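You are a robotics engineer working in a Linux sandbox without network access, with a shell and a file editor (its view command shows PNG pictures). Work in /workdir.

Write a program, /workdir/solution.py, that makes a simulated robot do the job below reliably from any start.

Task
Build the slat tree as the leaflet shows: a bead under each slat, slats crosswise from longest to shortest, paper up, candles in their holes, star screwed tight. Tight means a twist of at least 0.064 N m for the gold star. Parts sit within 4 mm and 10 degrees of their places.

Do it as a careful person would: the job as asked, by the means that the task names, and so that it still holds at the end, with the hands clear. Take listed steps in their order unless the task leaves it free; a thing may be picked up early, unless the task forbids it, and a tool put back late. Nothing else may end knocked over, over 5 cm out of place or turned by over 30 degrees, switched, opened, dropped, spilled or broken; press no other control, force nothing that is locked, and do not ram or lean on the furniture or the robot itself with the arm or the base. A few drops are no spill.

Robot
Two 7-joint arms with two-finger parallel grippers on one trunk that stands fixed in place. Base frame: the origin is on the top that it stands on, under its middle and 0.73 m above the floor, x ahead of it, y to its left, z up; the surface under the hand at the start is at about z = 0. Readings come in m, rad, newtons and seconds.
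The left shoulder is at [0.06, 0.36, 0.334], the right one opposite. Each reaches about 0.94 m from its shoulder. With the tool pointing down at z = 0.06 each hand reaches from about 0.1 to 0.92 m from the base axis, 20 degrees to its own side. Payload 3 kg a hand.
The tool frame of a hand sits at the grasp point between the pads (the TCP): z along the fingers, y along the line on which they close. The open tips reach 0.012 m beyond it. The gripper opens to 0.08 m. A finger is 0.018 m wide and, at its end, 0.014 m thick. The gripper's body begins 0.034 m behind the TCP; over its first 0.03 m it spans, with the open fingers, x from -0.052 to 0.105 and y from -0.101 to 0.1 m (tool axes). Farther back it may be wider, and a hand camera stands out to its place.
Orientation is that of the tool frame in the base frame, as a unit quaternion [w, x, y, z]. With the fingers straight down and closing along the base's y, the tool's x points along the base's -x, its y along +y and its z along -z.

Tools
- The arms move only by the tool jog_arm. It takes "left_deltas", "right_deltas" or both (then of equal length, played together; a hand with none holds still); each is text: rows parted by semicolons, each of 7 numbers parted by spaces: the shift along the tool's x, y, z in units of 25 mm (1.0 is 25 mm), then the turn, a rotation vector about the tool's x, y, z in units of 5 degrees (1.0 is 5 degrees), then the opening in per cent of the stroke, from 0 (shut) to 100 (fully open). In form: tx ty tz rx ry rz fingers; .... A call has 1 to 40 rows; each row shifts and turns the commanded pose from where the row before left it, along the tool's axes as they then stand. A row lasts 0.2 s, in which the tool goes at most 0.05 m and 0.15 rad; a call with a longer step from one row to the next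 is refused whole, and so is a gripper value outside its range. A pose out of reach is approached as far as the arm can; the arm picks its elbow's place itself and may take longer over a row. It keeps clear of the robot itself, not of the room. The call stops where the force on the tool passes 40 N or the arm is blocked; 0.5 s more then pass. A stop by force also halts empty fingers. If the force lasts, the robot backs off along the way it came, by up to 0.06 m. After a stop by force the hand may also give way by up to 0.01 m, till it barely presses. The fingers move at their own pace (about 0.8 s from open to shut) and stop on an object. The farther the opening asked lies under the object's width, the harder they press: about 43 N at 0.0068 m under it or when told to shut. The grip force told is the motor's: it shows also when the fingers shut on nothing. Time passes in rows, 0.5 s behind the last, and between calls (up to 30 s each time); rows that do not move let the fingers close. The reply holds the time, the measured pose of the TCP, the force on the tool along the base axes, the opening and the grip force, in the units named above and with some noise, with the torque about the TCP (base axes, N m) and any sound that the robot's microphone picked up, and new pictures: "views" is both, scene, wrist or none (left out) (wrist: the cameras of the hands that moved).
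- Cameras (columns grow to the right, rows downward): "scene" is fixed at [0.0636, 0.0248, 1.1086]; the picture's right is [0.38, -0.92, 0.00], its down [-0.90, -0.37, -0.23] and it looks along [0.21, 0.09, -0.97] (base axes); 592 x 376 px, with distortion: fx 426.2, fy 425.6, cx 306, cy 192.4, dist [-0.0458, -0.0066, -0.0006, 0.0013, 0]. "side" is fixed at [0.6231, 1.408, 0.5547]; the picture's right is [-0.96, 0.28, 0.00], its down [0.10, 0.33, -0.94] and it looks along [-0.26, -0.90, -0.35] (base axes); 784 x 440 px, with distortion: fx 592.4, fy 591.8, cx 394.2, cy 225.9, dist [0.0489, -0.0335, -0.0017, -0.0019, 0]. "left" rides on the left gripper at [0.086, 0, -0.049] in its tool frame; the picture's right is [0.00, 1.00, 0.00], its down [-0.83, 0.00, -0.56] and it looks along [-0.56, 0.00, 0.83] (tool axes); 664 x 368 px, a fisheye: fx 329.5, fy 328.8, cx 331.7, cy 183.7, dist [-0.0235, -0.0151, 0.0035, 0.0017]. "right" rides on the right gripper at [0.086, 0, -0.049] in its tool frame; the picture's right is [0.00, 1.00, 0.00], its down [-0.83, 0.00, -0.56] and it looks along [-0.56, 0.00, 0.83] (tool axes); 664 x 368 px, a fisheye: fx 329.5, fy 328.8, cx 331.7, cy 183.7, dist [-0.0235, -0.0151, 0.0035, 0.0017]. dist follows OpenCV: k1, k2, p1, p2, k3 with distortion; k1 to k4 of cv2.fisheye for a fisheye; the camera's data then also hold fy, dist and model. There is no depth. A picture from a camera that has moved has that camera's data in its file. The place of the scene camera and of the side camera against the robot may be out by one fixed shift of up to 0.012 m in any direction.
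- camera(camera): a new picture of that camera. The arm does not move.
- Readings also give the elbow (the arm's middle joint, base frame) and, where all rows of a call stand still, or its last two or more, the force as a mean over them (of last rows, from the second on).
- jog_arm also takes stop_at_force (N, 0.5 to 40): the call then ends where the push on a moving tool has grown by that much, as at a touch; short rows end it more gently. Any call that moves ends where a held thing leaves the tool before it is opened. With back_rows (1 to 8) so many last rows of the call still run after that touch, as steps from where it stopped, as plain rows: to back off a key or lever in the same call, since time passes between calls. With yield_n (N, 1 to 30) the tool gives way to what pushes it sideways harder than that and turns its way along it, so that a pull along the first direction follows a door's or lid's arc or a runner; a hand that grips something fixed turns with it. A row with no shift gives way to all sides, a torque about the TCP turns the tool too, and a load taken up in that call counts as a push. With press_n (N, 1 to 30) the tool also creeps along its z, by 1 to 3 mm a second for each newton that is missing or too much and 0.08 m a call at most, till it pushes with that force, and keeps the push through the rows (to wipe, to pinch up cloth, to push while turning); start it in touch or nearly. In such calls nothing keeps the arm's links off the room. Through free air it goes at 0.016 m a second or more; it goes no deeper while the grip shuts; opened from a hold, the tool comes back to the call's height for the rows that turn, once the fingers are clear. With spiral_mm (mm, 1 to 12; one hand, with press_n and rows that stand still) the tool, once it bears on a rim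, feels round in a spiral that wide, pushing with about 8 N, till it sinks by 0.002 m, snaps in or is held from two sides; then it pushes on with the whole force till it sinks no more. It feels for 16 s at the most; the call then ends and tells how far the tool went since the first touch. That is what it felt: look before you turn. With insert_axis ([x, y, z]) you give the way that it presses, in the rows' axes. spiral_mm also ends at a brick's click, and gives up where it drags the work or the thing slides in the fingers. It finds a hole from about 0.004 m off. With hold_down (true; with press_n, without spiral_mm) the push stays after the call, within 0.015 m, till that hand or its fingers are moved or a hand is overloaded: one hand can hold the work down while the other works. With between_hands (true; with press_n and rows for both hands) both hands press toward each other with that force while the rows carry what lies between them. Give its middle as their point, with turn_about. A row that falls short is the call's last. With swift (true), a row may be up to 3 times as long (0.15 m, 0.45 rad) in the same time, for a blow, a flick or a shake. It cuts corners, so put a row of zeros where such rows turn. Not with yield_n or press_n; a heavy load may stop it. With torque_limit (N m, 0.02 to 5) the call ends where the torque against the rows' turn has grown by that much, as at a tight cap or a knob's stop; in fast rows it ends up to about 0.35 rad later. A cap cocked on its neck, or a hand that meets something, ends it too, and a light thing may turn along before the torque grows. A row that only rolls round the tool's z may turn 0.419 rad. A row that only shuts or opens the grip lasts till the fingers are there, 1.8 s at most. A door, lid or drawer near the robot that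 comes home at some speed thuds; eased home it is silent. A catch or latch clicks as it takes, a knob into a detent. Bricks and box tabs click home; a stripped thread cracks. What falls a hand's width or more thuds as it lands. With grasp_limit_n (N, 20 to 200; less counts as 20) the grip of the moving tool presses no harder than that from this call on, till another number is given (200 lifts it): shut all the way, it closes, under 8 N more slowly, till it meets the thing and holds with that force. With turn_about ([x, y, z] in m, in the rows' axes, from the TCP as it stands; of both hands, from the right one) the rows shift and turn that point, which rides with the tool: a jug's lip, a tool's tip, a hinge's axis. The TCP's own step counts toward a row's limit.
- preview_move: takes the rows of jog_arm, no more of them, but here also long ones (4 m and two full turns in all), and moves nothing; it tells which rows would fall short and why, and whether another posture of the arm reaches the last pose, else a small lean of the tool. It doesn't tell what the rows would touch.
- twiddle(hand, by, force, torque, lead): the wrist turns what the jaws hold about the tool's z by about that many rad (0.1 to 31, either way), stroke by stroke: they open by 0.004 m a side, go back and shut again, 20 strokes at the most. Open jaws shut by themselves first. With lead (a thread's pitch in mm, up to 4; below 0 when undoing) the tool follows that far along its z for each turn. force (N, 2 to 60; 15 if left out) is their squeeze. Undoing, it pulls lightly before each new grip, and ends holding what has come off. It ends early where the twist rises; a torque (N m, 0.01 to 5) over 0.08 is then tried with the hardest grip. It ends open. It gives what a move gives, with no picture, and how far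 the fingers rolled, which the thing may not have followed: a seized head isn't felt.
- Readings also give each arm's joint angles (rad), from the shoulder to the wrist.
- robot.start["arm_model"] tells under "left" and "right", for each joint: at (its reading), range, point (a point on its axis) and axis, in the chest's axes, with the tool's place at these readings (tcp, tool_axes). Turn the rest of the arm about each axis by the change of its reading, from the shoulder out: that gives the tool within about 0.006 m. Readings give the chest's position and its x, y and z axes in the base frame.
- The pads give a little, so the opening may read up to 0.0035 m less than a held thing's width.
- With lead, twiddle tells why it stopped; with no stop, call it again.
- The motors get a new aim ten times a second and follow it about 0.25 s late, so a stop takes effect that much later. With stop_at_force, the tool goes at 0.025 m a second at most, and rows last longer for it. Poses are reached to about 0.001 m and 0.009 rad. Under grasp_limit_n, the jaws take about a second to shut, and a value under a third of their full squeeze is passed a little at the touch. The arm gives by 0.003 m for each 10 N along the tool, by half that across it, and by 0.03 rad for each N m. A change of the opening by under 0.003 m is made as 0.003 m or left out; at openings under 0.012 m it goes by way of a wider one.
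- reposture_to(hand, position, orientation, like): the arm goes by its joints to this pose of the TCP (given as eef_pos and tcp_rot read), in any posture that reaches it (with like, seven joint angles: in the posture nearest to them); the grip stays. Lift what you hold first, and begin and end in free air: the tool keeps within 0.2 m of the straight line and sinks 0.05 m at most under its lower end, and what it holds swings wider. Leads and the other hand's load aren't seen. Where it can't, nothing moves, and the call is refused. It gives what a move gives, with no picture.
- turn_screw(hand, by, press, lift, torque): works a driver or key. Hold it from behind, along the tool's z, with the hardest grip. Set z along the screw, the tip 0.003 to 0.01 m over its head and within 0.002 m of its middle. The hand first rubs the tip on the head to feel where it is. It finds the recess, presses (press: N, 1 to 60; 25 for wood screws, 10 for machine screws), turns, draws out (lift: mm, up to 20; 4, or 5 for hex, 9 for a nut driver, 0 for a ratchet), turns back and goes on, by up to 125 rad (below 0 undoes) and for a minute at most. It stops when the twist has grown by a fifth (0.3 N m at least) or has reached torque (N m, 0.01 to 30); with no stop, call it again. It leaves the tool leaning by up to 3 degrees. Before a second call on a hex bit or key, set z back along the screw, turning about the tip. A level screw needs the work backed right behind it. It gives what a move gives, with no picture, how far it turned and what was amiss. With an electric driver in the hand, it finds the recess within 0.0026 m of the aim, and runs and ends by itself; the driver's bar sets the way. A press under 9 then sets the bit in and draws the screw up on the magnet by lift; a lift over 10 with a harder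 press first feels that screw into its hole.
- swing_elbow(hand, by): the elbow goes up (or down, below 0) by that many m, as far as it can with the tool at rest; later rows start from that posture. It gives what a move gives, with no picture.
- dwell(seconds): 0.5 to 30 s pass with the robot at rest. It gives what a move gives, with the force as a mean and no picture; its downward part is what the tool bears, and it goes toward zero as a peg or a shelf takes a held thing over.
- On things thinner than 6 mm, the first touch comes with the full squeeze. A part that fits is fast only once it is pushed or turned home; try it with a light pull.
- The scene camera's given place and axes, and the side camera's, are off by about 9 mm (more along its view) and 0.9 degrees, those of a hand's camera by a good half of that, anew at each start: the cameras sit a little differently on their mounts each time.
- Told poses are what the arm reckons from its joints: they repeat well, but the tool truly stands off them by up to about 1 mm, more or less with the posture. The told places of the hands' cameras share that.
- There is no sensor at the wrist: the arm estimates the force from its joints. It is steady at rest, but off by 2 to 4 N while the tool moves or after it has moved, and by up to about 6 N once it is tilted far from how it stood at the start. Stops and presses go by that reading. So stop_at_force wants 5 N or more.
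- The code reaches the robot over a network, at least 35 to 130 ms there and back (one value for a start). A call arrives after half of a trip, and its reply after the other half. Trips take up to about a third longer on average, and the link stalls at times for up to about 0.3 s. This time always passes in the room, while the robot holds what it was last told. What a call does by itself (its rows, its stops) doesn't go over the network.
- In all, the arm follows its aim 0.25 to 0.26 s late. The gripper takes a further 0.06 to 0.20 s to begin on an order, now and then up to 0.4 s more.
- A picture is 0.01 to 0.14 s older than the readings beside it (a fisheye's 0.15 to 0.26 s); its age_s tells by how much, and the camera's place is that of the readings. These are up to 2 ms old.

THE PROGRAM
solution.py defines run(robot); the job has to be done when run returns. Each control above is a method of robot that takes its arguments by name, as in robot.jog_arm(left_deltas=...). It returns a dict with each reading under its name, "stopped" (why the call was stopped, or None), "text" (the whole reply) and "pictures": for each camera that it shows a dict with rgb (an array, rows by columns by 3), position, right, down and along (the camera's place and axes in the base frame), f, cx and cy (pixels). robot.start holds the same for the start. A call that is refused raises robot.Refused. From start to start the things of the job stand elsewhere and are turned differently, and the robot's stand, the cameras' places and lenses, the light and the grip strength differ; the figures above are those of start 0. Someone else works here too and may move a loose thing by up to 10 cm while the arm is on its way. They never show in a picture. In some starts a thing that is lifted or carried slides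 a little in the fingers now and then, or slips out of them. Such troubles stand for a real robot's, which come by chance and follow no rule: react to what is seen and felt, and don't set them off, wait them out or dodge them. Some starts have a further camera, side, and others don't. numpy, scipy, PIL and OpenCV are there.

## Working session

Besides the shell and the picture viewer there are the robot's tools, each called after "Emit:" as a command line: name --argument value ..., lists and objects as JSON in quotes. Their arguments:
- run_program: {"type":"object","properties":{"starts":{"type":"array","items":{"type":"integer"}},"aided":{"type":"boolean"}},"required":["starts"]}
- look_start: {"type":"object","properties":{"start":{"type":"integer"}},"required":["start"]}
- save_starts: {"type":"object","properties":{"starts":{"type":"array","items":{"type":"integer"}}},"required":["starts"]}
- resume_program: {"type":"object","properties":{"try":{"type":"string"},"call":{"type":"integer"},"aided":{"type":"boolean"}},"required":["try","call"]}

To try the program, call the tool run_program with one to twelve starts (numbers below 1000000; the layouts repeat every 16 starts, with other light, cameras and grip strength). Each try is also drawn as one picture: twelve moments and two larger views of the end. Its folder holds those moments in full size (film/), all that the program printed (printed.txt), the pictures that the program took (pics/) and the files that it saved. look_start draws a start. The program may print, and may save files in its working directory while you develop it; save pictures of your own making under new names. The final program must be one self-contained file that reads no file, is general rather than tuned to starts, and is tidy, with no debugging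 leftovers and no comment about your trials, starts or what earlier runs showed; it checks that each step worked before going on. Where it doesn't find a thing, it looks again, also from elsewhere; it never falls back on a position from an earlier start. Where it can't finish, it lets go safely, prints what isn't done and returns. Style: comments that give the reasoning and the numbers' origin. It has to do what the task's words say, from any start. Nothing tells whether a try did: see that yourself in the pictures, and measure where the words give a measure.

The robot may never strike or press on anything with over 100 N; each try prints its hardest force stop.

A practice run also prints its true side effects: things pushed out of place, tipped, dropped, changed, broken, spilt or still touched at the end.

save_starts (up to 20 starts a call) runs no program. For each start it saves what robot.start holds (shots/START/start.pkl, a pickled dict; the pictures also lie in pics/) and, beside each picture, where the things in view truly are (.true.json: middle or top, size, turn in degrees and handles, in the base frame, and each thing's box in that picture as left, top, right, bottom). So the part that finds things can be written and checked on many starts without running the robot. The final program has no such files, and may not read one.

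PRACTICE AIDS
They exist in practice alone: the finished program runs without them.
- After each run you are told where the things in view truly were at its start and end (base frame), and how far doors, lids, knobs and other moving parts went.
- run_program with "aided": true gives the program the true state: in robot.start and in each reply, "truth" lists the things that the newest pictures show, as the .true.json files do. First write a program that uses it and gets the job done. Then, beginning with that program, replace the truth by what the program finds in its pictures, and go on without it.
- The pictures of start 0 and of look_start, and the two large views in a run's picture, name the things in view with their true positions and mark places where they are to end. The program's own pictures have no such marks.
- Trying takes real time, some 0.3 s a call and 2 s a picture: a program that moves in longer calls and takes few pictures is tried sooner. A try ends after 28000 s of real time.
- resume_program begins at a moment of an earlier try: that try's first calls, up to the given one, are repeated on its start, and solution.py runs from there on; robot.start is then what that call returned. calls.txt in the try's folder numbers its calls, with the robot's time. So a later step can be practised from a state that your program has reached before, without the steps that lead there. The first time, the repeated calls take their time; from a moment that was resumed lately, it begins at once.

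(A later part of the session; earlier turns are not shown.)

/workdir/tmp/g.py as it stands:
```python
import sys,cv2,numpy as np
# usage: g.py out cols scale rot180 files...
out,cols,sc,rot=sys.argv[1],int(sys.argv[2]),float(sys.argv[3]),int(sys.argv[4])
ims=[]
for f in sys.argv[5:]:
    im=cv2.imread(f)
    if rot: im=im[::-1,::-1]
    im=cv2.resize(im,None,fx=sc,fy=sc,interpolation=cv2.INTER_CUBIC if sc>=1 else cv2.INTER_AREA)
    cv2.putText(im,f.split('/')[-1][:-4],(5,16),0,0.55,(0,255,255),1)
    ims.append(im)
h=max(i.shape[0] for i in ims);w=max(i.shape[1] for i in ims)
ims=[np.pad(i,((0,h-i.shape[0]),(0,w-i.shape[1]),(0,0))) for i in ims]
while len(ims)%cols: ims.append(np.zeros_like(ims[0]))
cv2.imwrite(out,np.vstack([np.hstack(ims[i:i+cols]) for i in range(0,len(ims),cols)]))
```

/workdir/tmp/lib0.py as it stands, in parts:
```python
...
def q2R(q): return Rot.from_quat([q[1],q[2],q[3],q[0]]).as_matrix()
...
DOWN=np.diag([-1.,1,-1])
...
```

```bash
cd /workdir; python3 - <<'E'
import pickle,numpy as np,sys
sys.path.insert(0,'tmp')
from lib0 import *
D=pickle.load(open('runs/004_start0/steps.pkl','rb'))
p0=np.array([0.38,0.25,0.26]);t0=D[0][2]
for tag,rows,t,p,q,j,f in D:
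    rv=np.degrees(Rot.from_matrix(DOWN.T@q2R(q)).as_rotvec())
    print(tag,'%.1f'%(t-t0),*np.round(DOWN.T@(np.array(p)-p0)*1000,1),'|',*np.round(rv,1)+0,'|',*np.round((np.array(j)-D[0][5])*1000).astype(int)); t0=t
E
```

```text
s 0.0 -0.2 -0.2 -1.2 | 0.1 0.5 0.0 | 0 0 0 0 0 0 0
x+ 0.8 -0.2 -0.2 -1.1 | 0.0 0.5 0.0 | 0 0 0 0 0 0 0
x+ 0.8 -0.2 -0.2 -1.1 | 0.0 0.5 0.0 | 0 0 0 0 0 0 0
x+ 0.8 -0.2 -0.2 -1.1 | 0.0 0.5 0.0 | 0 0 0 0 0 0 0
x+ 0.8 0.7 -0.6 -1.1 | 0.0 0.5 0.0 | 2 -3 0 4 0 2 1
x+ 0.7 0.6 -0.6 -1.1 | 0.0 0.5 0.0 | 2 -3 0 4 0 2 1
x+ 0.8 0.6 -0.6 -1.1 | 0.0 0.5 0.0 | 2 -3 0 4 0 2 1
x+ 0.8 0.6 -0.6 -1.1 | 0.0 0.5 0.0 | 2 -3 0 4 0 2 1
x+ 0.8 0.6 -0.6 -1.1 | 0.0 0.5 0.0 | 2 -3 0 4 0 2 1
x+ 0.8 1.7 -1.0 -0.9 | 0.0 0.5 0.0 | 4 -7 1 5 2 2 1
x+ 0.7 1.6 -1.0 -0.9 | 0.0 0.5 0.0 | 4 -5 1 5 2 2 1
x+ 0.8 1.9 -0.5 -0.8 | 0.1 0.5 -0.1 | 4 -7 0 7 2 2 1
x+ 0.8 1.9 -0.6 -0.8 | 0.0 0.5 0.0 | 4 -7 0 7 2 2 1
x- 0.8 1.9 -0.6 -0.8 | 0.0 0.5 0.0 | 4 -7 0 7 2 2 1
x- 0.7 1.9 -0.6 -0.8 | 0.0 0.5 0.0 | 4 -7 0 7 2 2 1
x- 0.8 1.9 -0.6 -0.8 | 0.0 0.5 0.0 | 4 -7 0 7 2 2 1
x- 0.8 1.9 -0.6 -0.8 | 0.0 0.5 0.0 | 4 -7 0 7 2 2 1
x- 0.8 0.8 -0.2 -0.8 | 0.1 0.5 -0.1 | 2 -3 0 4 0 2 0
x- 0.8 0.8 -0.2 -0.8 | 0.0 0.5 0.0 | 2 -3 0 4 0 2 0
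x- 0.8 0.8 -0.2 -0.8 | 0.0 0.5 0.0 | 2 -3 0 4 0 2 0
x- 0.8 0.8 -0.2 -0.8 | 0.0 0.5 0.0 | 2 -3 0 4 0 2 0
x- 0.7 0.8 -0.2 -0.8 | 0.0 0.5 0.0 | 2 -3 0 4 0 2 0
x- 0.8 0.0 -0.5 -0.9 | 0.0 0.5 0.0 | 2 0 0 2 0 0 1
x- 0.8 0.2 -0.5 -1.0 | 0.0 0.5 0.0 | 2 0 0 2 0 0 0
x- 0.8 0.2 -0.5 -1.0 | 0.0 0.5 0.0 | 2 0 0 2 0 0 0
y+ 0.8 0.2 -0.5 -1.0 | 0.0 0.5 0.0 | 2 0 0 2 0 0 0
y+ 0.7 0.2 -0.5 -1.0 | 0.0 0.5 0.0 | 2 0 0 2 0 0 0
y+ 0.8 -0.5 1.1 -0.9 | 0.1 0.5 -0.1 | 0 0 -2 2 -2 0 -2
y+ 0.8 -0.4 0.4 -1.0 | 0.0 0.5 0.0 | 0 0 -2 2 -2 0 0
y+ 0.8 -0.4 0.5 -1.0 | 0.0 0.5 0.0 | 0 0 -2 2 -2 0 0
y+ 0.8 -0.4 0.5 -0.9 | 0.0 0.5 0.0 | 0 0 -2 2 -2 0 0
y+ 0.7 0.0 1.3 -0.7 | 0.1 0.5 -0.1 | 0 -3 -2 4 -2 0 -4
y+ 0.8 0.0 1.3 -0.7 | 0.0 0.5 0.0 | 0 -2 -2 4 -2 0 -2
y+ 0.8 0.0 1.3 -0.7 | 0.0 0.5 0.0 | 0 -2 -2 4 -2 0 -2
y+ 0.8 0.0 1.3 -0.7 | 0.0 0.5 0.0 | 0 -3 -2 4 -2 0 -2
y+ 0.8 -0.9 1.6 -1.1 | 0.1 0.5 -0.1 | -2 0 -4 2 -4 0 -4
y+ 0.7 -0.4 2.4 -0.9 | 0.1 0.5 0.0 | -3 -2 -6 4 -4 0 -6
y- 0.8 -0.5 1.9 -0.8 | 0.0 0.5 0.0 | -2 0 -4 2 -4 0 -6
y- 0.8 -0.5 1.9 -0.8 | 0.0 0.5 0.0 | -2 0 -4 2 -4 0 -6
y- 0.8 -0.5 1.9 -0.8 | 0.0 0.5 0.0 | -2 -2 -4 2 -4 0 -6
y- 0.8 -0.3 1.4 -0.8 | 0.0 0.5 0.0 | -2 -2 -2 4 -2 0 -2
y- 0.7 -0.3 1.5 -0.7 | 0.0 0.5 0.0 | -2 0 -2 4 -2 0 -4
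y- 0.8 -0.3 1.5 -0.8 | 0.0 0.5 0.0 | -2 -2 -2 4 -2 0 -4
y- 0.8 -0.7 0.2 -0.6 | 0.0 0.5 0.0 | 0 2 -2 0 -2 -2 -2
y- 0.8 -0.7 0.1 -0.6 | 0.0 0.5 0.0 | 0 2 -2 0 -2 -2 -2
y- 0.7 -0.7 0.1 -0.6 | 0.0 0.5 0.0 | 0 2 -2 0 -2 -2 -2
y- 0.8 -0.7 0.1 -0.6 | 0.0 0.5 0.0 | 0 2 -2 0 -2 -2 -2
y- 0.8 -0.7 0.1 -0.6 | 0.0 0.5 0.0 | 0 2 -2 0 -2 -2 -2
y- 0.8 -0.7 0.1 -0.6 | 0.0 0.5 0.0 | 0 2 -2 0 -2 -2 -2
z+ 0.8 0.1 -1.0 1.5 | 0.0 0.5 0.0 | 2 5 1 4 0 -9 1
z+ 0.7 0.0 -1.2 3.5 | 0.0 0.5 0.0 | 2 9 1 7 2 -16 1
z+ 0.8 -0.2 -0.9 5.5 | 0.0 0.5 0.0 | 2 14 3 11 2 -23 1
z+ 0.8 0.4 0.1 7.2 | 0.1 0.5 0.0 | 2 14 1 14 2 -28 0
z+ 0.8 -0.1 -0.7 9.6 | 0.0 0.5 0.0 | 2 21 3 16 2 -37 1
z+ 0.7 -0.3 -0.6 11.1 | 0.0 0.5 0.0 | 2 24 3 18 2 -42 0
z- 0.8 -0.2 -0.5 8.9 | 0.1 0.5 0.0 | 2 21 3 16 2 -35 0
z- 0.8 0.0 -0.5 7.0 | 0.1 0.5 0.0 | 2 16 1 12 2 -28 0
z- 0.8 -0.4 -0.4 5.1 | 0.0 0.5 0.0 | 2 12 1 11 0 -21 0
z- 0.8 -0.4 -0.6 3.0 | 0.0 0.5 0.0 | 2 9 1 7 0 -14 0
z- 0.7 -0.3 -0.4 1.3 | 0.1 0.5 0.0 | 2 4 0 4 0 -7 0
z- 0.8 -0.2 -0.6 -1.0 | 0.1 0.5 0.0 | 2 0 0 2 0 -2 0
z+ 0.8 -0.3 -0.2 1.3 | 0.0 0.5 0.0 | 2 5 0 4 0 -7 0
z+ 0.8 -0.3 -0.6 3.4 | 0.0 0.5 0.0 | 2 9 1 7 0 -14 0
z+ 0.8 -0.1 -0.5 5.6 | 0.0 0.5 0.0 | 2 12 1 11 0 -23 0
z+ 0.7 -0.3 -0.6 7.5 | 0.0 0.5 0.0 | 2 17 3 14 2 -30 0
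z+ 0.8 -0.3 -0.6 9.6 | 0.0 0.5 0.0 | 2 21 3 16 2 -37 0
z+ 0.8 0.2 -0.5 11.5 | 0.0 0.5 0.0 | 2 26 3 19 2 -44 1
z- 0.8 -0.1 -0.6 9.7 | 0.1 0.5 0.0 | 2 21 3 16 2 -37 1
z- 0.7 -0.3 -0.4 7.4 | 0.1 0.5 0.0 | 2 17 1 14 2 -30 1
z- 0.8 0.1 -0.4 5.2 | 0.0 0.5 0.0 | 2 12 1 11 0 -21 0
z- 0.8 0.0 -0.3 3.1 | 0.0 0.5 0.0 | 2 7 1 7 0 -14 1
z- 0.8 -0.1 -0.5 0.9 | 0.1 0.5 0.0 | 2 4 0 5 0 -7 1
z- 0.8 -0.3 -0.7 -1.2 | 0.1 0.5 0.0 | 2 0 0 2 0 0 0
Z+ 2.2 -0.1 -0.2 19.1 | 0.0 0.5 0.0 | 2 44 7 28 3 -70 1
Z- 2.1 -0.4 -0.2 -0.7 | 0.1 0.5 -0.1 | 2 2 0 2 0 -2 0
Z+ 2.2 -0.5 -0.3 19.5 | 0.0 0.5 0.0 | 0 44 5 28 2 -70 0
Z- 2.2 -0.4 -0.3 -0.6 | 0.1 0.5 0.0 | 2 0 0 2 0 -2 0
Z+ 2.2 -0.4 -0.3 18.9 | 0.0 0.5 0.0 | 2 44 5 28 2 -70 0
Z- 2.1 0.0 -0.2 -0.6 | 0.1 0.5 0.0 | 2 0 -2 2 -2 -2 0
Z+ 2.2 -0.4 -0.5 18.8 | 0.0 0.5 0.0 | 2 44 5 28 2 -68 1
Z- 2.2 0.0 -0.5 -1.0 | 0.1 0.5 0.0 | 2 0 0 2 0 -2 1
Zs+ 2.2 -0.5 -0.1 19.7 | 0.0 0.5 0.0 | 2 45 5 28 2 -72 1
Zs- 2.2 -0.2 -0.2 -0.9 | 0.1 0.5 0.0 | 2 0 -2 2 -2 -2 1
Zs+ 2.1 -0.4 -0.3 19.3 | 0.0 0.5 0.0 | 2 44 5 28 2 -70 1
Zs- 2.2 0.1 -0.2 -1.0 | 0.1 0.5 0.0 | 2 -2 -2 2 -2 0 1
Zs+ 2.2 -0.7 -0.3 19.3 | 0.0 0.5 0.0 | 2 44 5 28 2 -70 1
Zs- 2.2 -0.4 -0.4 -0.8 | 0.1 0.5 0.0 | 2 0 -2 2 -2 -2 1
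ry+ 0.8 -0.3 -0.4 -0.5 | 0.0 0.5 0.0 | 2 0 -2 2 -2 -2 1
ry+ 0.7 -0.3 -0.4 -0.5 | 0.0 0.5 0.0 | 2 0 -2 2 -2 -2 1
ry+ 0.8 -0.4 -0.3 -0.5 | 0.2 0.9 0.0 | 4 5 -6 -3 2 5 -4
ry+ 0.8 -0.4 -0.3 -0.5 | 0.2 0.9 0.0 | 4 5 -6 -2 2 5 -4
ry+ 0.8 -0.4 -0.3 -0.5 | 0.2 0.9 0.0 | 4 5 -6 -2 2 5 -4
ry+ 0.7 -0.4 -0.3 -0.4 | 0.0 1.6 -0.1 | 2 14 -4 -12 -2 19 0
rz+ 0.8 -0.5 -0.4 -0.5 | 0.0 1.6 0.0 | 2 14 -4 -12 -2 17 0
rz+ 0.8 -0.5 -0.4 -0.5 | 0.0 1.6 0.5 | 4 14 -6 -12 -4 17 -9
rz+ 0.8 -0.5 -0.4 -0.4 | 0.0 1.6 0.5 | 4 14 -6 -12 -4 17 -9
rz+ 0.8 -0.5 -0.4 -0.4 | 0.0 1.6 1.0 | 4 14 -7 -12 -4 17 -16
rz+ 0.7 -0.5 -0.4 -0.4 | 0.0 1.6 0.9 | 4 14 -7 -12 -4 17 -16
rz+ 0.8 -0.5 -0.4 -0.4 | 0.0 1.6 0.9 | 4 14 -7 -12 -4 17 -16
```

```bash
cd /workdir
cat > tmp/cam.py <<'E'
import numpy as np,cv2,pickle
from scipy.spatial.transform import Rotation as Rot
from scipy.optimize import least_squares
class Cam:
    def __init__(s,pic,cal=None):
        s.rgb=pic['rgb']; s.pic=pic
        R=np.array([pic['right'],pic['down'],pic['along']]).T
        s.R0=Rot.from_matrix(R).as_matrix(); s.t0=np.array(pic['position'],float)
        s.f=np.array([pic['f'],pic['fy']]); s.c=np.array([pic['cx'],pic['cy']]); s.k=np.array(pic['dist']); s.fish=pic['model']=='fisheye'
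        s.set(np.zeros(6) if cal is None else cal)
    def set(s,cal):
        s.R=s.R0@Rot.from_rotvec(cal[3:6]).as_matrix(); s.t=s.t0+s.R0@cal[:3]
    def pix(s,v):
        r=np.hypot(v[...,0],v[...,1])+1e-12; th=np.arctan2(r,v[...,2]); t2=th*th; k=s.k
        d=th*(1+t2*(k[0]+t2*(k[1]+t2*(k[2]+t2*k[3]))))
        return v[...,:2]*(d/r)[...,None]*s.f+s.c
    def proj(s,P): return s.pix((np.asarray(P)-s.t)@s.R)
    def dirs(s,uv):
        m=(np.asarray(uv,float)-s.c)/s.f; d=np.linalg.norm(m,axis=-1)+1e-12; th=d.copy(); k=s.k
        for _ in range(8):
            t2=th*th; th=d/(1+t2*(k[0]+t2*(k[1]+t2*(k[2]+t2*k[3]))))
        return np.concatenate([m*(np.sin(th)/d)[...,None],np.cos(th)[...,None]],-1)
    def ray(s,uv): return s.dirs(uv)@s.R.T
    def on(s,uv,z):
        r=s.ray(uv); return s.t+r*((z-s.t[2])/r[...,2])[...,None]
    def ortho(s,x0,x1,y0,y1,z,res):
        xs=np.arange(x0,x1,res); ys=np.arange(y0,y1,res)
        X,Y=np.meshgrid(xs,ys,indexing='ij'); uv=s.proj(np.stack([X,Y,np.full_like(X,z)],-1)).astype(np.float32)
        return cv2.remap(s.rgb,uv[...,0],uv[...,1],cv2.INTER_CUBIC)
def load(f,cal=None):
    d=pickle.load(open(f,'rb')); (k,p),=d['pictures'].items(); c=Cam(p,cal); c.d=d; c.name=k; return c
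def tri(cams,uvs):
    A=np.zeros((3,3));b=np.zeros(3)
    for c,uv in zip(cams,uvs):
        r=c.ray(np.array(uv,float)); M=np.eye(3)-np.outer(r,r); A+=M;b+=M@c.t
    P=np.linalg.solve(A,b); return P,[np.round(c.proj(P)-uv,1) for c,uv in zip(cams,uvs)]
E
R=runs/004_start0; python3 tmp/g.py tmp/a.png 3 0.95 0 $R/cl*.png $R/fl100.png $R/fl040.png $R/fl000.png;  python3 tmp/g.py tmp/b.png 2 1.3 0 $R/rod?.png; cut -c1-150 $R/log.txt | tail -22
```

```text
left t=101.3 to [0.3372 0.45   0.219 ] err mm [ 0.4 -0.3 -0.5] deg [-0.34 -0.11 -0.34] F [0.6, -1.1, 1.1] gap 0.0801 q [-0.171, -0.668, -0.178, 3.0, -
left t=103.2 to [0.3615 0.3915 0.219 ] err mm [1.2 0.5 0.4] deg [ 0.41 -0.08  0.03] F [1.1, -1.2, 0.2] gap 0.0801 q [-0.197, -0.613, 0.113, 2.969, 0.0
left t=105.0 to [0.42   0.4454 0.1777] err mm [-0.4 -0.2 -0.5] deg [-0.49  0.16  0.32] F [1.4, 0.1, 1.0] gap 0.0801 q [-0.429, -0.251, 0.213, 2.805, 0
left t=106.5 to [0.42   0.5171 0.186 ] err mm [-0.5 -0.2 -0. ] deg [ 0.17 -0.4  -0.33] F [2.4, -0.6, 0.6] gap 0.0801 q [-0.459, -0.091, -0.084, 2.578,
left t=108.8 to [0.4418 0.5126 0.1367] err mm [0.3 0.3 0.4] deg [ 0.01  0.23 -0.22] F [1.4, -1.1, 2.5] gap 0.0801 q [-0.379, 0.168, -0.019, 2.372, 0.0
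left t=110.7 to [0.3935 0.5398 0.1293] err mm [-0.3  0.4 -0.5] deg [ 0.3  -0.21  0.15] F [1.5, -0.9, 2.1] gap 0.0801 q [-0.508, 0.003, -0.068, 2.656, 
left t=112.7 to [0.4305 0.4895 0.1384] err mm [ 0.3 -0.7  0.8] deg [ 0.07  0.3  -0.02] F [0.3, -0.3, 1.0] gap 0.0801 q [-0.337, 0.009, 0.089, 2.611, -
left t=114.7 to [0.4    0.5059 0.1392] err mm [-0.3  0.2 -0.2] deg [-0.18 -0.07 -0.09] F [1.4, -0.1, 0.7] gap 0.0801 q [-0.36, -0.131, -0.054, 2.847, 
left t=116.6 to [0.3695 0.4895 0.1384] err mm [ 0.5 -0.3  0.7] deg [-0.28  0.18  0.1 ] F [-0.7, -0.6, 1.1] gap 0.0801 q [-0.59, -0.194, -0.021, 2.976,
left t=118.4 to [0.3653 0.4974 0.1384] err mm [-0.4 -0.1 -0.7] deg [-0.04 -0.01  0.13] F [1.0, -1.1, -0.4] gap 0.0801 q [-0.017, -0.175, -0.768, 3.028
left t=121.3 to [0.4    0.5546 0.1777] err mm [ 0.7 -0.   0.3] deg [ 0.   -0.16 -0.  ] F [0.9, -0.7, 0.3] gap 0.0801 q [0.134, -0.232, -0.696, 2.737, 
left t=124.4 to [0.4404 0.5    0.1116] err mm [-0.1  0.4 -0.2] deg [0.34 0.23 0.23] F [1.0, 0.2, 2.6] gap 0.0801 q [0.159, 0.063, -0.497, 2.71, 0.065,
left t=125.2 to [0.42 0.5  0.12] err mm [-0.2 -0.1 -0.2] deg [-0.23 -0.11 -0.46] F [0.9, -1.2, 1.0] gap 0.0801 q [0.141, -0.021, -0.52, 2.773, -0.019,
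left t=135.6 to [0.4  0.45 0.3 ] err mm [-0.8 -0.4  1.1] deg [ 0.23 -0.46  0.  ] F [0.5, -0.3, 0.6] gap 0.0796 q [0.072, -0.62, -0.321, 2.719, -0.218,
left t=137.4 to [0.374 0.25  0.235] err mm [ 0.4 -0.3  0.6] deg [0.11 0.23 0.11] F [0.2, 0.8, 1.0] gap 0.0796 q [0.326, -0.531, 0.012, 2.864, 0.007, 0
left t=138.9 to [0.374 0.25  0.235] err mm [ 0.1  0.  -0.7] deg [-0.58  0.07  0.01] F [1.9, -0.9, 2.9] gap 0.0796 q [0.346, -0.258, -0.073, 2.581, 0.1
left t=140.8 to [0.374 0.25  0.235] err mm [ 0.  -0.1  0.1] deg [ 0.34 -0.14 -0.01] F [1.6, 0.4, 1.3] gap 0.0796 q [0.431, -0.267, -0.01, 2.59, -0.169
left t=142.6 to [0.374 0.25  0.235] err mm [-0.2  0.3  0.1] deg [ 0.08  0.31 -0.26] F [-1.5, 0.4, 0.4] gap 0.0796 q [0.55, -0.391, -0.037, 2.731, -0.4
left t=144.3 to [0.374 0.25  0.235] err mm [-0.3  0.   0. ] deg [-0.31 -0.4   0.04] F [0.4, 0.2, 0.8] gap 0.0796 q [0.63, -0.606, -0.408, 2.911, -0.08
left t=146.2 to [0.374 0.25  0.235] err mm [ 0.3 -0.1 -0.2] deg [0.01 0.33 0.5 ] F [0.5, 0.3, 0.7] gap 0.0796 q [0.429, -0.62, -0.141, 2.972, -0.003, 
left t=149.3 to [0.374 0.25  0.235] err mm [0.3 0.2 0.4] deg [0.11 0.04 0.03] F [1.7, -0.5, 0.7] gap 0.0796 q [0.086, -0.55, 0.281, 2.862, 0.195, 0.82
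left t=151.2 to [0.374 0.25  0.235] err mm [ 0.   0.2 -0.4] deg [ 0.01 -0.24  0.02] F [-0.3, 0.2, 1.4] gap 0.0796 q [0.005, -0.578, 0.305, 2.889, 0.46
```

View /workdir/tmp/a.png

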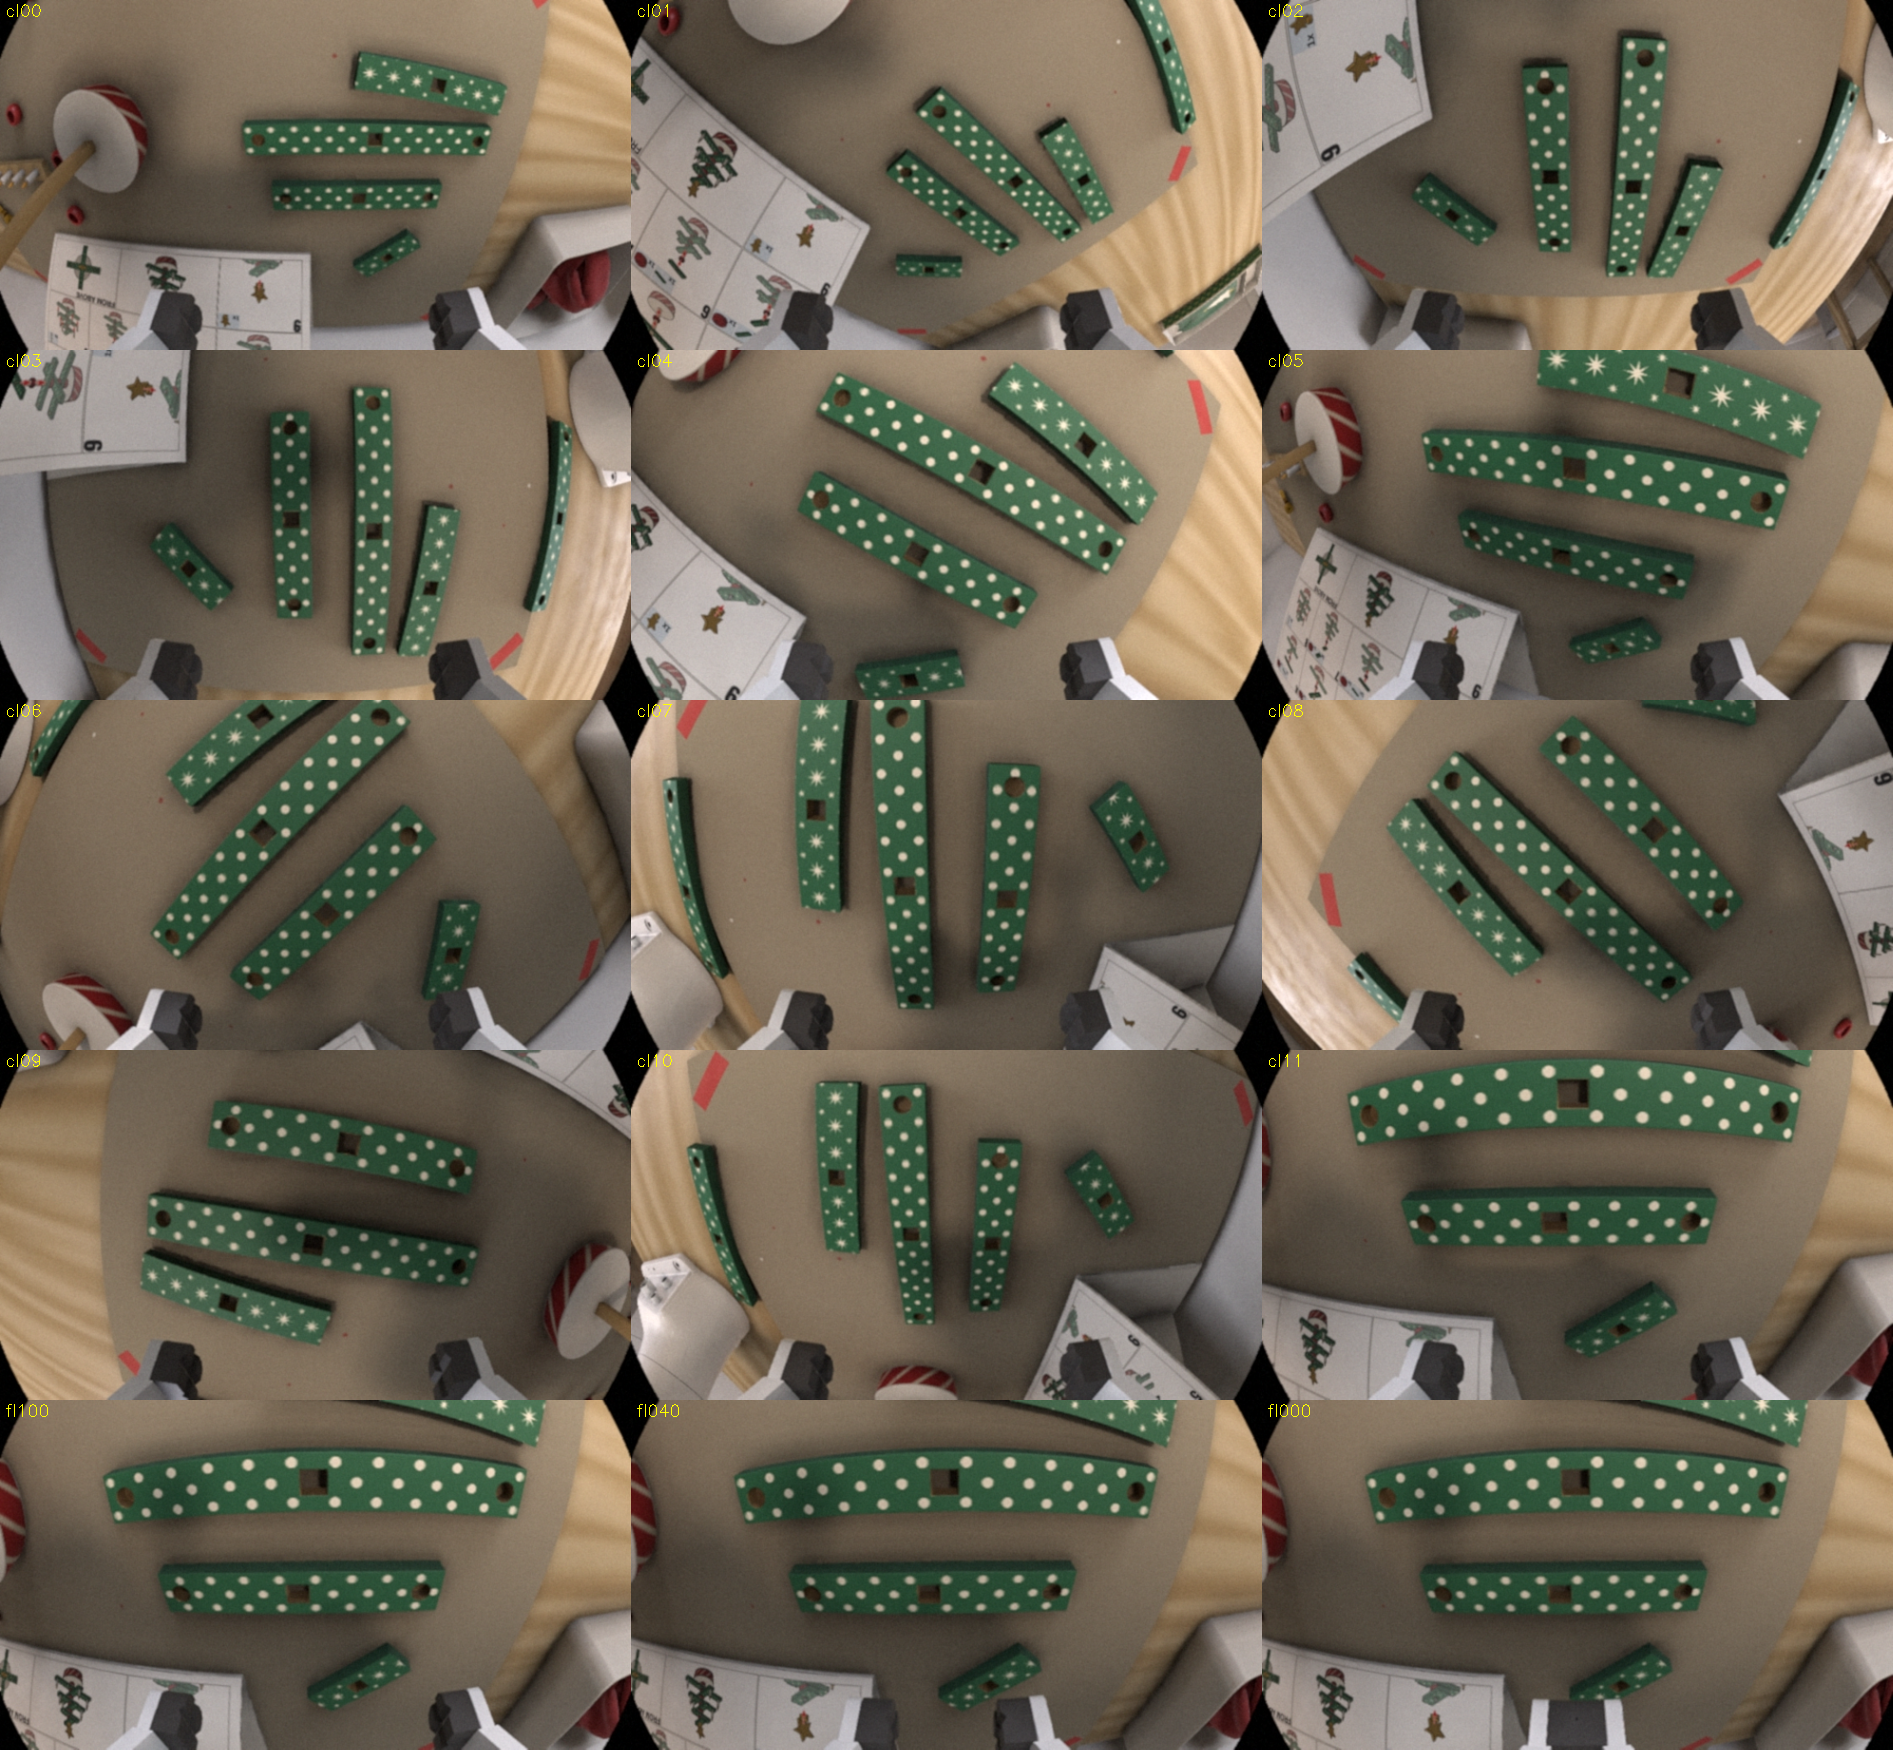

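```bash
cd /workdir; cat > tmp/ba0.py <<'E'
import sys; sys.path.insert(0,'tmp')
from cam import *
from scipy import ndimage as ndi
from scipy.spatial import cKDTree
def dots(c):
    im=cv2.GaussianBlur(c.rgb.astype(np.float32),(0,0),0.7)
    g=(im[...,1]-im[...,0])/(im[...,1]+im[...,0]+10)
    m=g>0.12
    f=ndi.binary_fill_holes(m)&~m
    lab,n=ndi.label(f); out=[]
    for i,sl in enumerate(ndi.find_objects(lab)):
        sl=tuple(slice(max(s.start-3,0),s.stop+3) for s in sl)
        mm=lab[sl]==i+1
        if mm.sum()<6: continue
        d=ndi.binary_dilation(mm,iterations=1); ring=ndi.binary_dilation(mm,iterations=3)&~ndi.binary_dilation(mm,iterations=2)
        r=im[sl][...,0]; bg=np.median(r[ring]); pk=r[mm].max()
        if pk<2.2*bg: continue
        w=np.clip((r-bg)/(pk-bg)-0.15,0,0.7)*d
        cy,cx=ndi.center_of_mass(w); out.append((cx+sl[1].start,cy+sl[0].start))
    return np.array(out)
if __name__=='__main__':
    cams=[load(f'runs/004_start0/cl{i:02d}.pkl') for i in range(12)]
    U=[dots(c) for c in cams]
    def pts(i,cal):
        cams[i].set(cal); P=cams[i].on(U[i],0.021); return P
    keep=[]
    for i in range(12):
        P=pts(i,np.zeros(6)); U[i]=U[i][(P[:,0]>0.29)&(P[:,0]<0.48)&(P[:,1]>0.36)&(P[:,1]<0.65)]
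    cal=np.array([0,-0.006,0.0,0,0,0.])
    def res(cal,views,th):
        Ps=[pts(i,cal)[:,:2] for i in views]; r=[]
        for a in range(len(Ps)):
            for b in range(a):
                d,j=cKDTree(Ps[b]).query(Ps[a]); r.append(np.minimum(d,th))
        return np.concatenate(r)
    best=None
    for x in np.arange(-8,9,2):
      for y in np.arange(-12,9,2):
        for z in (-4,0,4):
            c=np.array([x,y,z,0,0,0])/1000; e=res(c,[0,1,2,6,7,9],0.004).mean()
            if best is None or e<best[0]: best=(e,c)
    cal=best[1]; print(best)
    for th in (0.004,0.002,0.0015):
        cal=least_squares(lambda c:res(c,range(12),th),cal,x_scale=[1,1,1,5,5,5],diff_step=None).x; print(cal*1000,res(cal,range(12),th).mean())
    # tracks
    allP=np.vstack([pts(i,cal) for i in range(12)]); vi=np.concatenate([[i]*len(U[i]) for i in range(12)]); uv=np.vstack(U)
    from scipy.cluster.hierarchy import fclusterdata
    cl=fclusterdata(allP[:,:2],0.0015,'distance'); ids=[k for k in set(cl) if (cl==k).sum()>=6]
    ok=np.isin(cl,ids); pi=np.array([ids.index(k) for k in cl[ok]]); vi=vi[ok]; uv=uv[ok]; P0=np.array([allP[cl==k].mean(0) for k in ids])
    def f(x):
        P=x[6:].reshape(-1,3); r=np.zeros_like(uv)
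        for i in range(12):
            cams[i].set(x[:6]); r[vi==i]=cams[i].proj(P[pi[vi==i]])-uv[vi==i]
        return r.ravel()
    s=least_squares(f,np.r_[cal,P0.ravel()],loss='soft_l1',f_scale=0.5); cal=s.x[:6]; P=s.x[6:].reshape(-1,3)
    print('cal mm',cal[:3]*1000,'deg',np.degrees(cal[3:]),'rms',np.sqrt(np.mean(s.fun**2)),'z',P[:,2].mean(),P[:,2].std())
    r=s.fun.reshape(-1,2)
    for i in range(12): print(i,np.round(r[vi==i].mean(0),2),np.round(r[vi==i].std(0),2))
    np.save('tmp/cal0L.npy',cal)
    Q=P[(abs(P[:,0]-0.374)<0.015)]; Q=Q[np.lexsort((Q[:,1],np.round(Q[:,0]/0.005)))]; print(np.round((Q-[0.374,0.5,0.021])*1000,1).tolist())
    im=cams[7].ortho(0.28,0.58,0.37,0.64,0.021,0.0004); im2=cams[10].ortho(0.28,0.58,0.37,0.64,0.021,0.0004)
    cv2.imwrite('tmp/a.png',np.hstack([im,im2])[:,:,::-1])
E
python3 tmp/ba0.py
```

```text
(np.float64(0.0022459354161123673), array([ 0.   , -0.006,  0.004,  0.   ,  0.   ,  0.   ]))
[ 1.70159261 -6.73604412  4.88245146 -1.37933751 -4.65638647 -5.17407046] 0.0017070030730476113
[ 1.67406779 -6.71418573  4.82890742 -1.2507762  -4.5085818  -4.89699102] 0.0011404587026914437
[ 1.50368308 -6.6348018   4.57903057 -0.87028898 -3.67610224 -4.20838372] 0.0009839282353437944
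cal mm [ 1.65307741 -6.19001396  3.21807632] deg [ 0.02396953 -0.26619684 -0.12320992] rms 0.5507156741817391 z 0.0214114910932986 0.000228302513262742
0 [-1.28 -0.34] [0.25 0.25]
1 [0.42 0.15] [0.23 0.09]
2 [ 0.16 -0.75] [0.18 0.19]
3 [-0.15  1.11] [0.23 0.29]
4 [ 0.34 -0.35] [0.26 0.18]
5 [-0.35  0.65] [0.29 0.31]
6 [-0.45  0.46] [0.16 0.2 ]
7 [ 0.09 -0.1 ] [0.33 0.16]
8 [0.2  0.23] [0.21 0.25]
9 [-0.55 -0.17] [0.25 0.17]
10 [ 0.4  -0.18] [0.39 0.25]
11 [ 0.72 -0.22] [0.32 0.18]
[[-8.8, -90.6, 0.4], [-9.0, -70.7, 0.3], [-9.1, -50.5, 0.2], [-9.2, -30.4, 0.2], [-9.3, -10.3, 0.1], [-9.5, 9.9, 0.3], [-9.6, 30.0, 0.2], [-9.7, 50.2, 0.0], [-9.7, 70.4, -0.2], [-9.8, 90.1, 0.1], [1.1, -80.5, 0.5], [1.0, -60.5, 0.4], [0.9, -40.4, 0.4], [0.8, -20.3, 0.4], [0.5, 19.9, 0.3], [0.4, 40.0, 0.4], [0.3, 60.1, 0.4], [0.1, 80.1, 0.4], [11.3, -90.4, 0.7], [11.2, -70.4, 0.5], [11.0, -50.3, 0.6], [10.9, -30.3, 0.2], [10.8, -10.1, 0.6], [10.7, 9.9, 0.5], [10.5, 30.0, 0.2], [10.4, 50.0, 0.6], [10.4, 70.1, 0.7], [10.2, 90.1, 0.7]]
```

View /workdir/tmp/b.png

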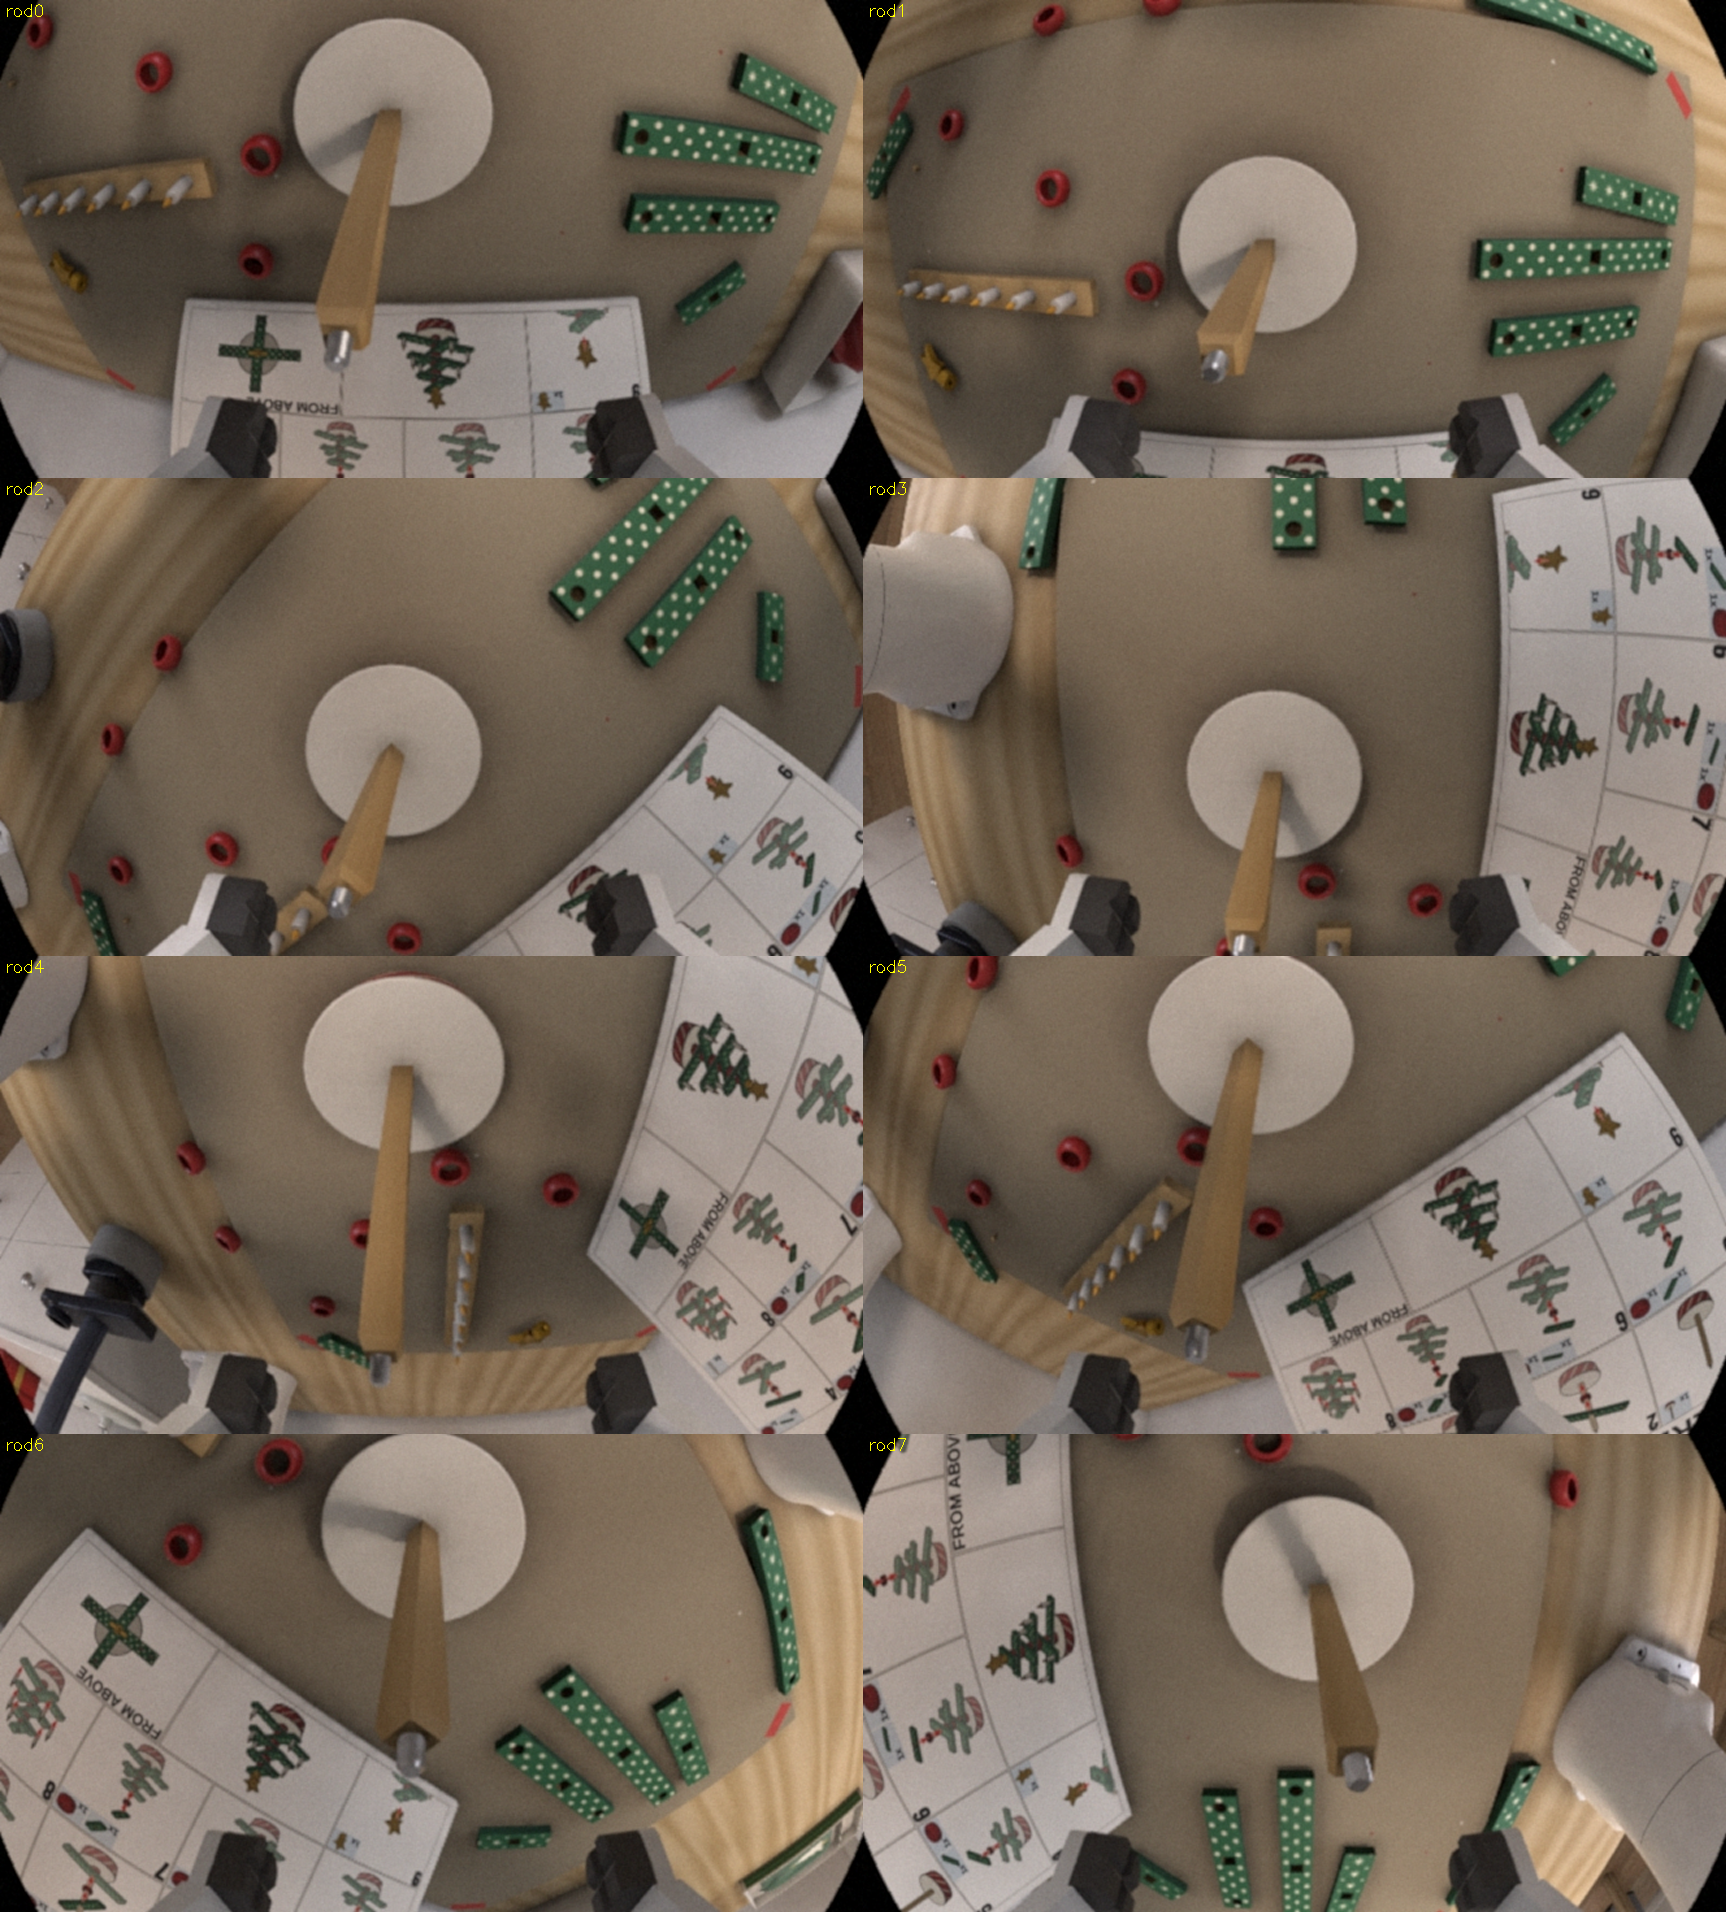

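```bash
cd /workdir; cat > tmp/rod.py <<'E'
import sys; sys.path.insert(0,'tmp')
from cam import *
cal=np.load('tmp/cal0L.npy')
cams=[load(f'runs/004_start0/rod{i}.pkl',cal) for i in range(8)]
def up(p,i): return ((p[0]-863*(i%2))/1.3,(p[1]-478*(i//2))/1.3)
tip=[(336,360),(1212,371),(339,908),None,(379,1377),(1194,1350),(410,1763),(1357,1780)]
I=[i for i in range(8) if tip[i]]
P,r=tri([cams[i] for i in I],[up(tip[i],i) for i in I]); print(P,r)
# foot disc
from scipy import ndimage as ndi
E=[]
for i,c in enumerate(cams):
    u=c.proj([0.374,0.24,0.04]); im=cv2.GaussianBlur(c.rgb.astype(np.float32),(0,0),0.8)[...,2]
    a=np.linspace(0,2*np.pi,90,endpoint=False); d=np.c_[np.cos(a),np.sin(a)]; rr=np.arange(45,90,0.25)
    S=u+d[:,None]*rr[None,:,None]; v=ndi.map_coordinates(im,[S[...,1],S[...,0]],order=1,mode='nearest'); g=np.gradient(v,axis=1)
    j=g.argmin(1); E.append(S[np.arange(90),j])
def f(x): return np.concatenate([np.linalg.norm(c.on(e,x[2])[:,:2]-x[:2],axis=1)-x[3] for c,e in zip(cams,E)])*1000
s=least_squares(f,[0.374,0.24,0.04,0.055],loss='cauchy',f_scale=0.5); print('foot',s.x)
for c,e in zip(cams,E):
    t=least_squares(lambda x:(np.linalg.norm(c.on(e,s.x[2])[:,:2]-x[:2],axis=1)-x[2])*1000,s.x[[0,1,3]],loss='cauchy',f_scale=0.3); print(np.round(t.x*1000,2))
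out=[]
for c in cams:
    # side view on the vertical plane through the axis, facing the camera
    v=P-c.t; v[2]=0; v/=np.linalg.norm(v); e=np.array([v[1],-v[0],0])
    u=np.arange(-0.012,0.012,0.0001); z=np.arange(0.225,0.175,-0.0001)
    X=np.array([P[0],P[1],0])+u[None,:,None]*e+z[:,None,None]*np.array([0,0,1])
    uv=c.proj(X).astype(np.float32); im=cv2.remap(c.rgb,uv[...,0],uv[...,1],cv2.INTER_CUBIC)
    for k in range(0,500,50): im[k,:8]=255; cv2.putText(im,str(225-k//10),(8,k+4),0,0.35,(255,255,0))
    im[-8:,::10]=255
    out.append(im)
cv2.imwrite('tmp/a.png',np.hstack(out)[:,:,::-1])
E
python3 tmp/rod.py
```

```text
[0.35994116 0.2299354  0.21646426] [array([ 2. , -1.2]), array([-1.3, -0.7]), array([-2.3, -1.5]), array([-0.9, -0.9]), array([0.1, 1.6]), array([-2. ,  1.7]), array([-2.8,  0.6])]
foot [0.35961237 0.2293934  0.04353339 0.05782975]
[359.91 227.09  58.04]
[359.78 229.83  57.86]
[359.74 229.34  57.92]
[359.08 228.93  58.01]
[358.63 229.94  58.01]
[358.39 229.27  58.07]
[359.93 229.61  57.8 ]
[360.64 228.5   57.72]
```

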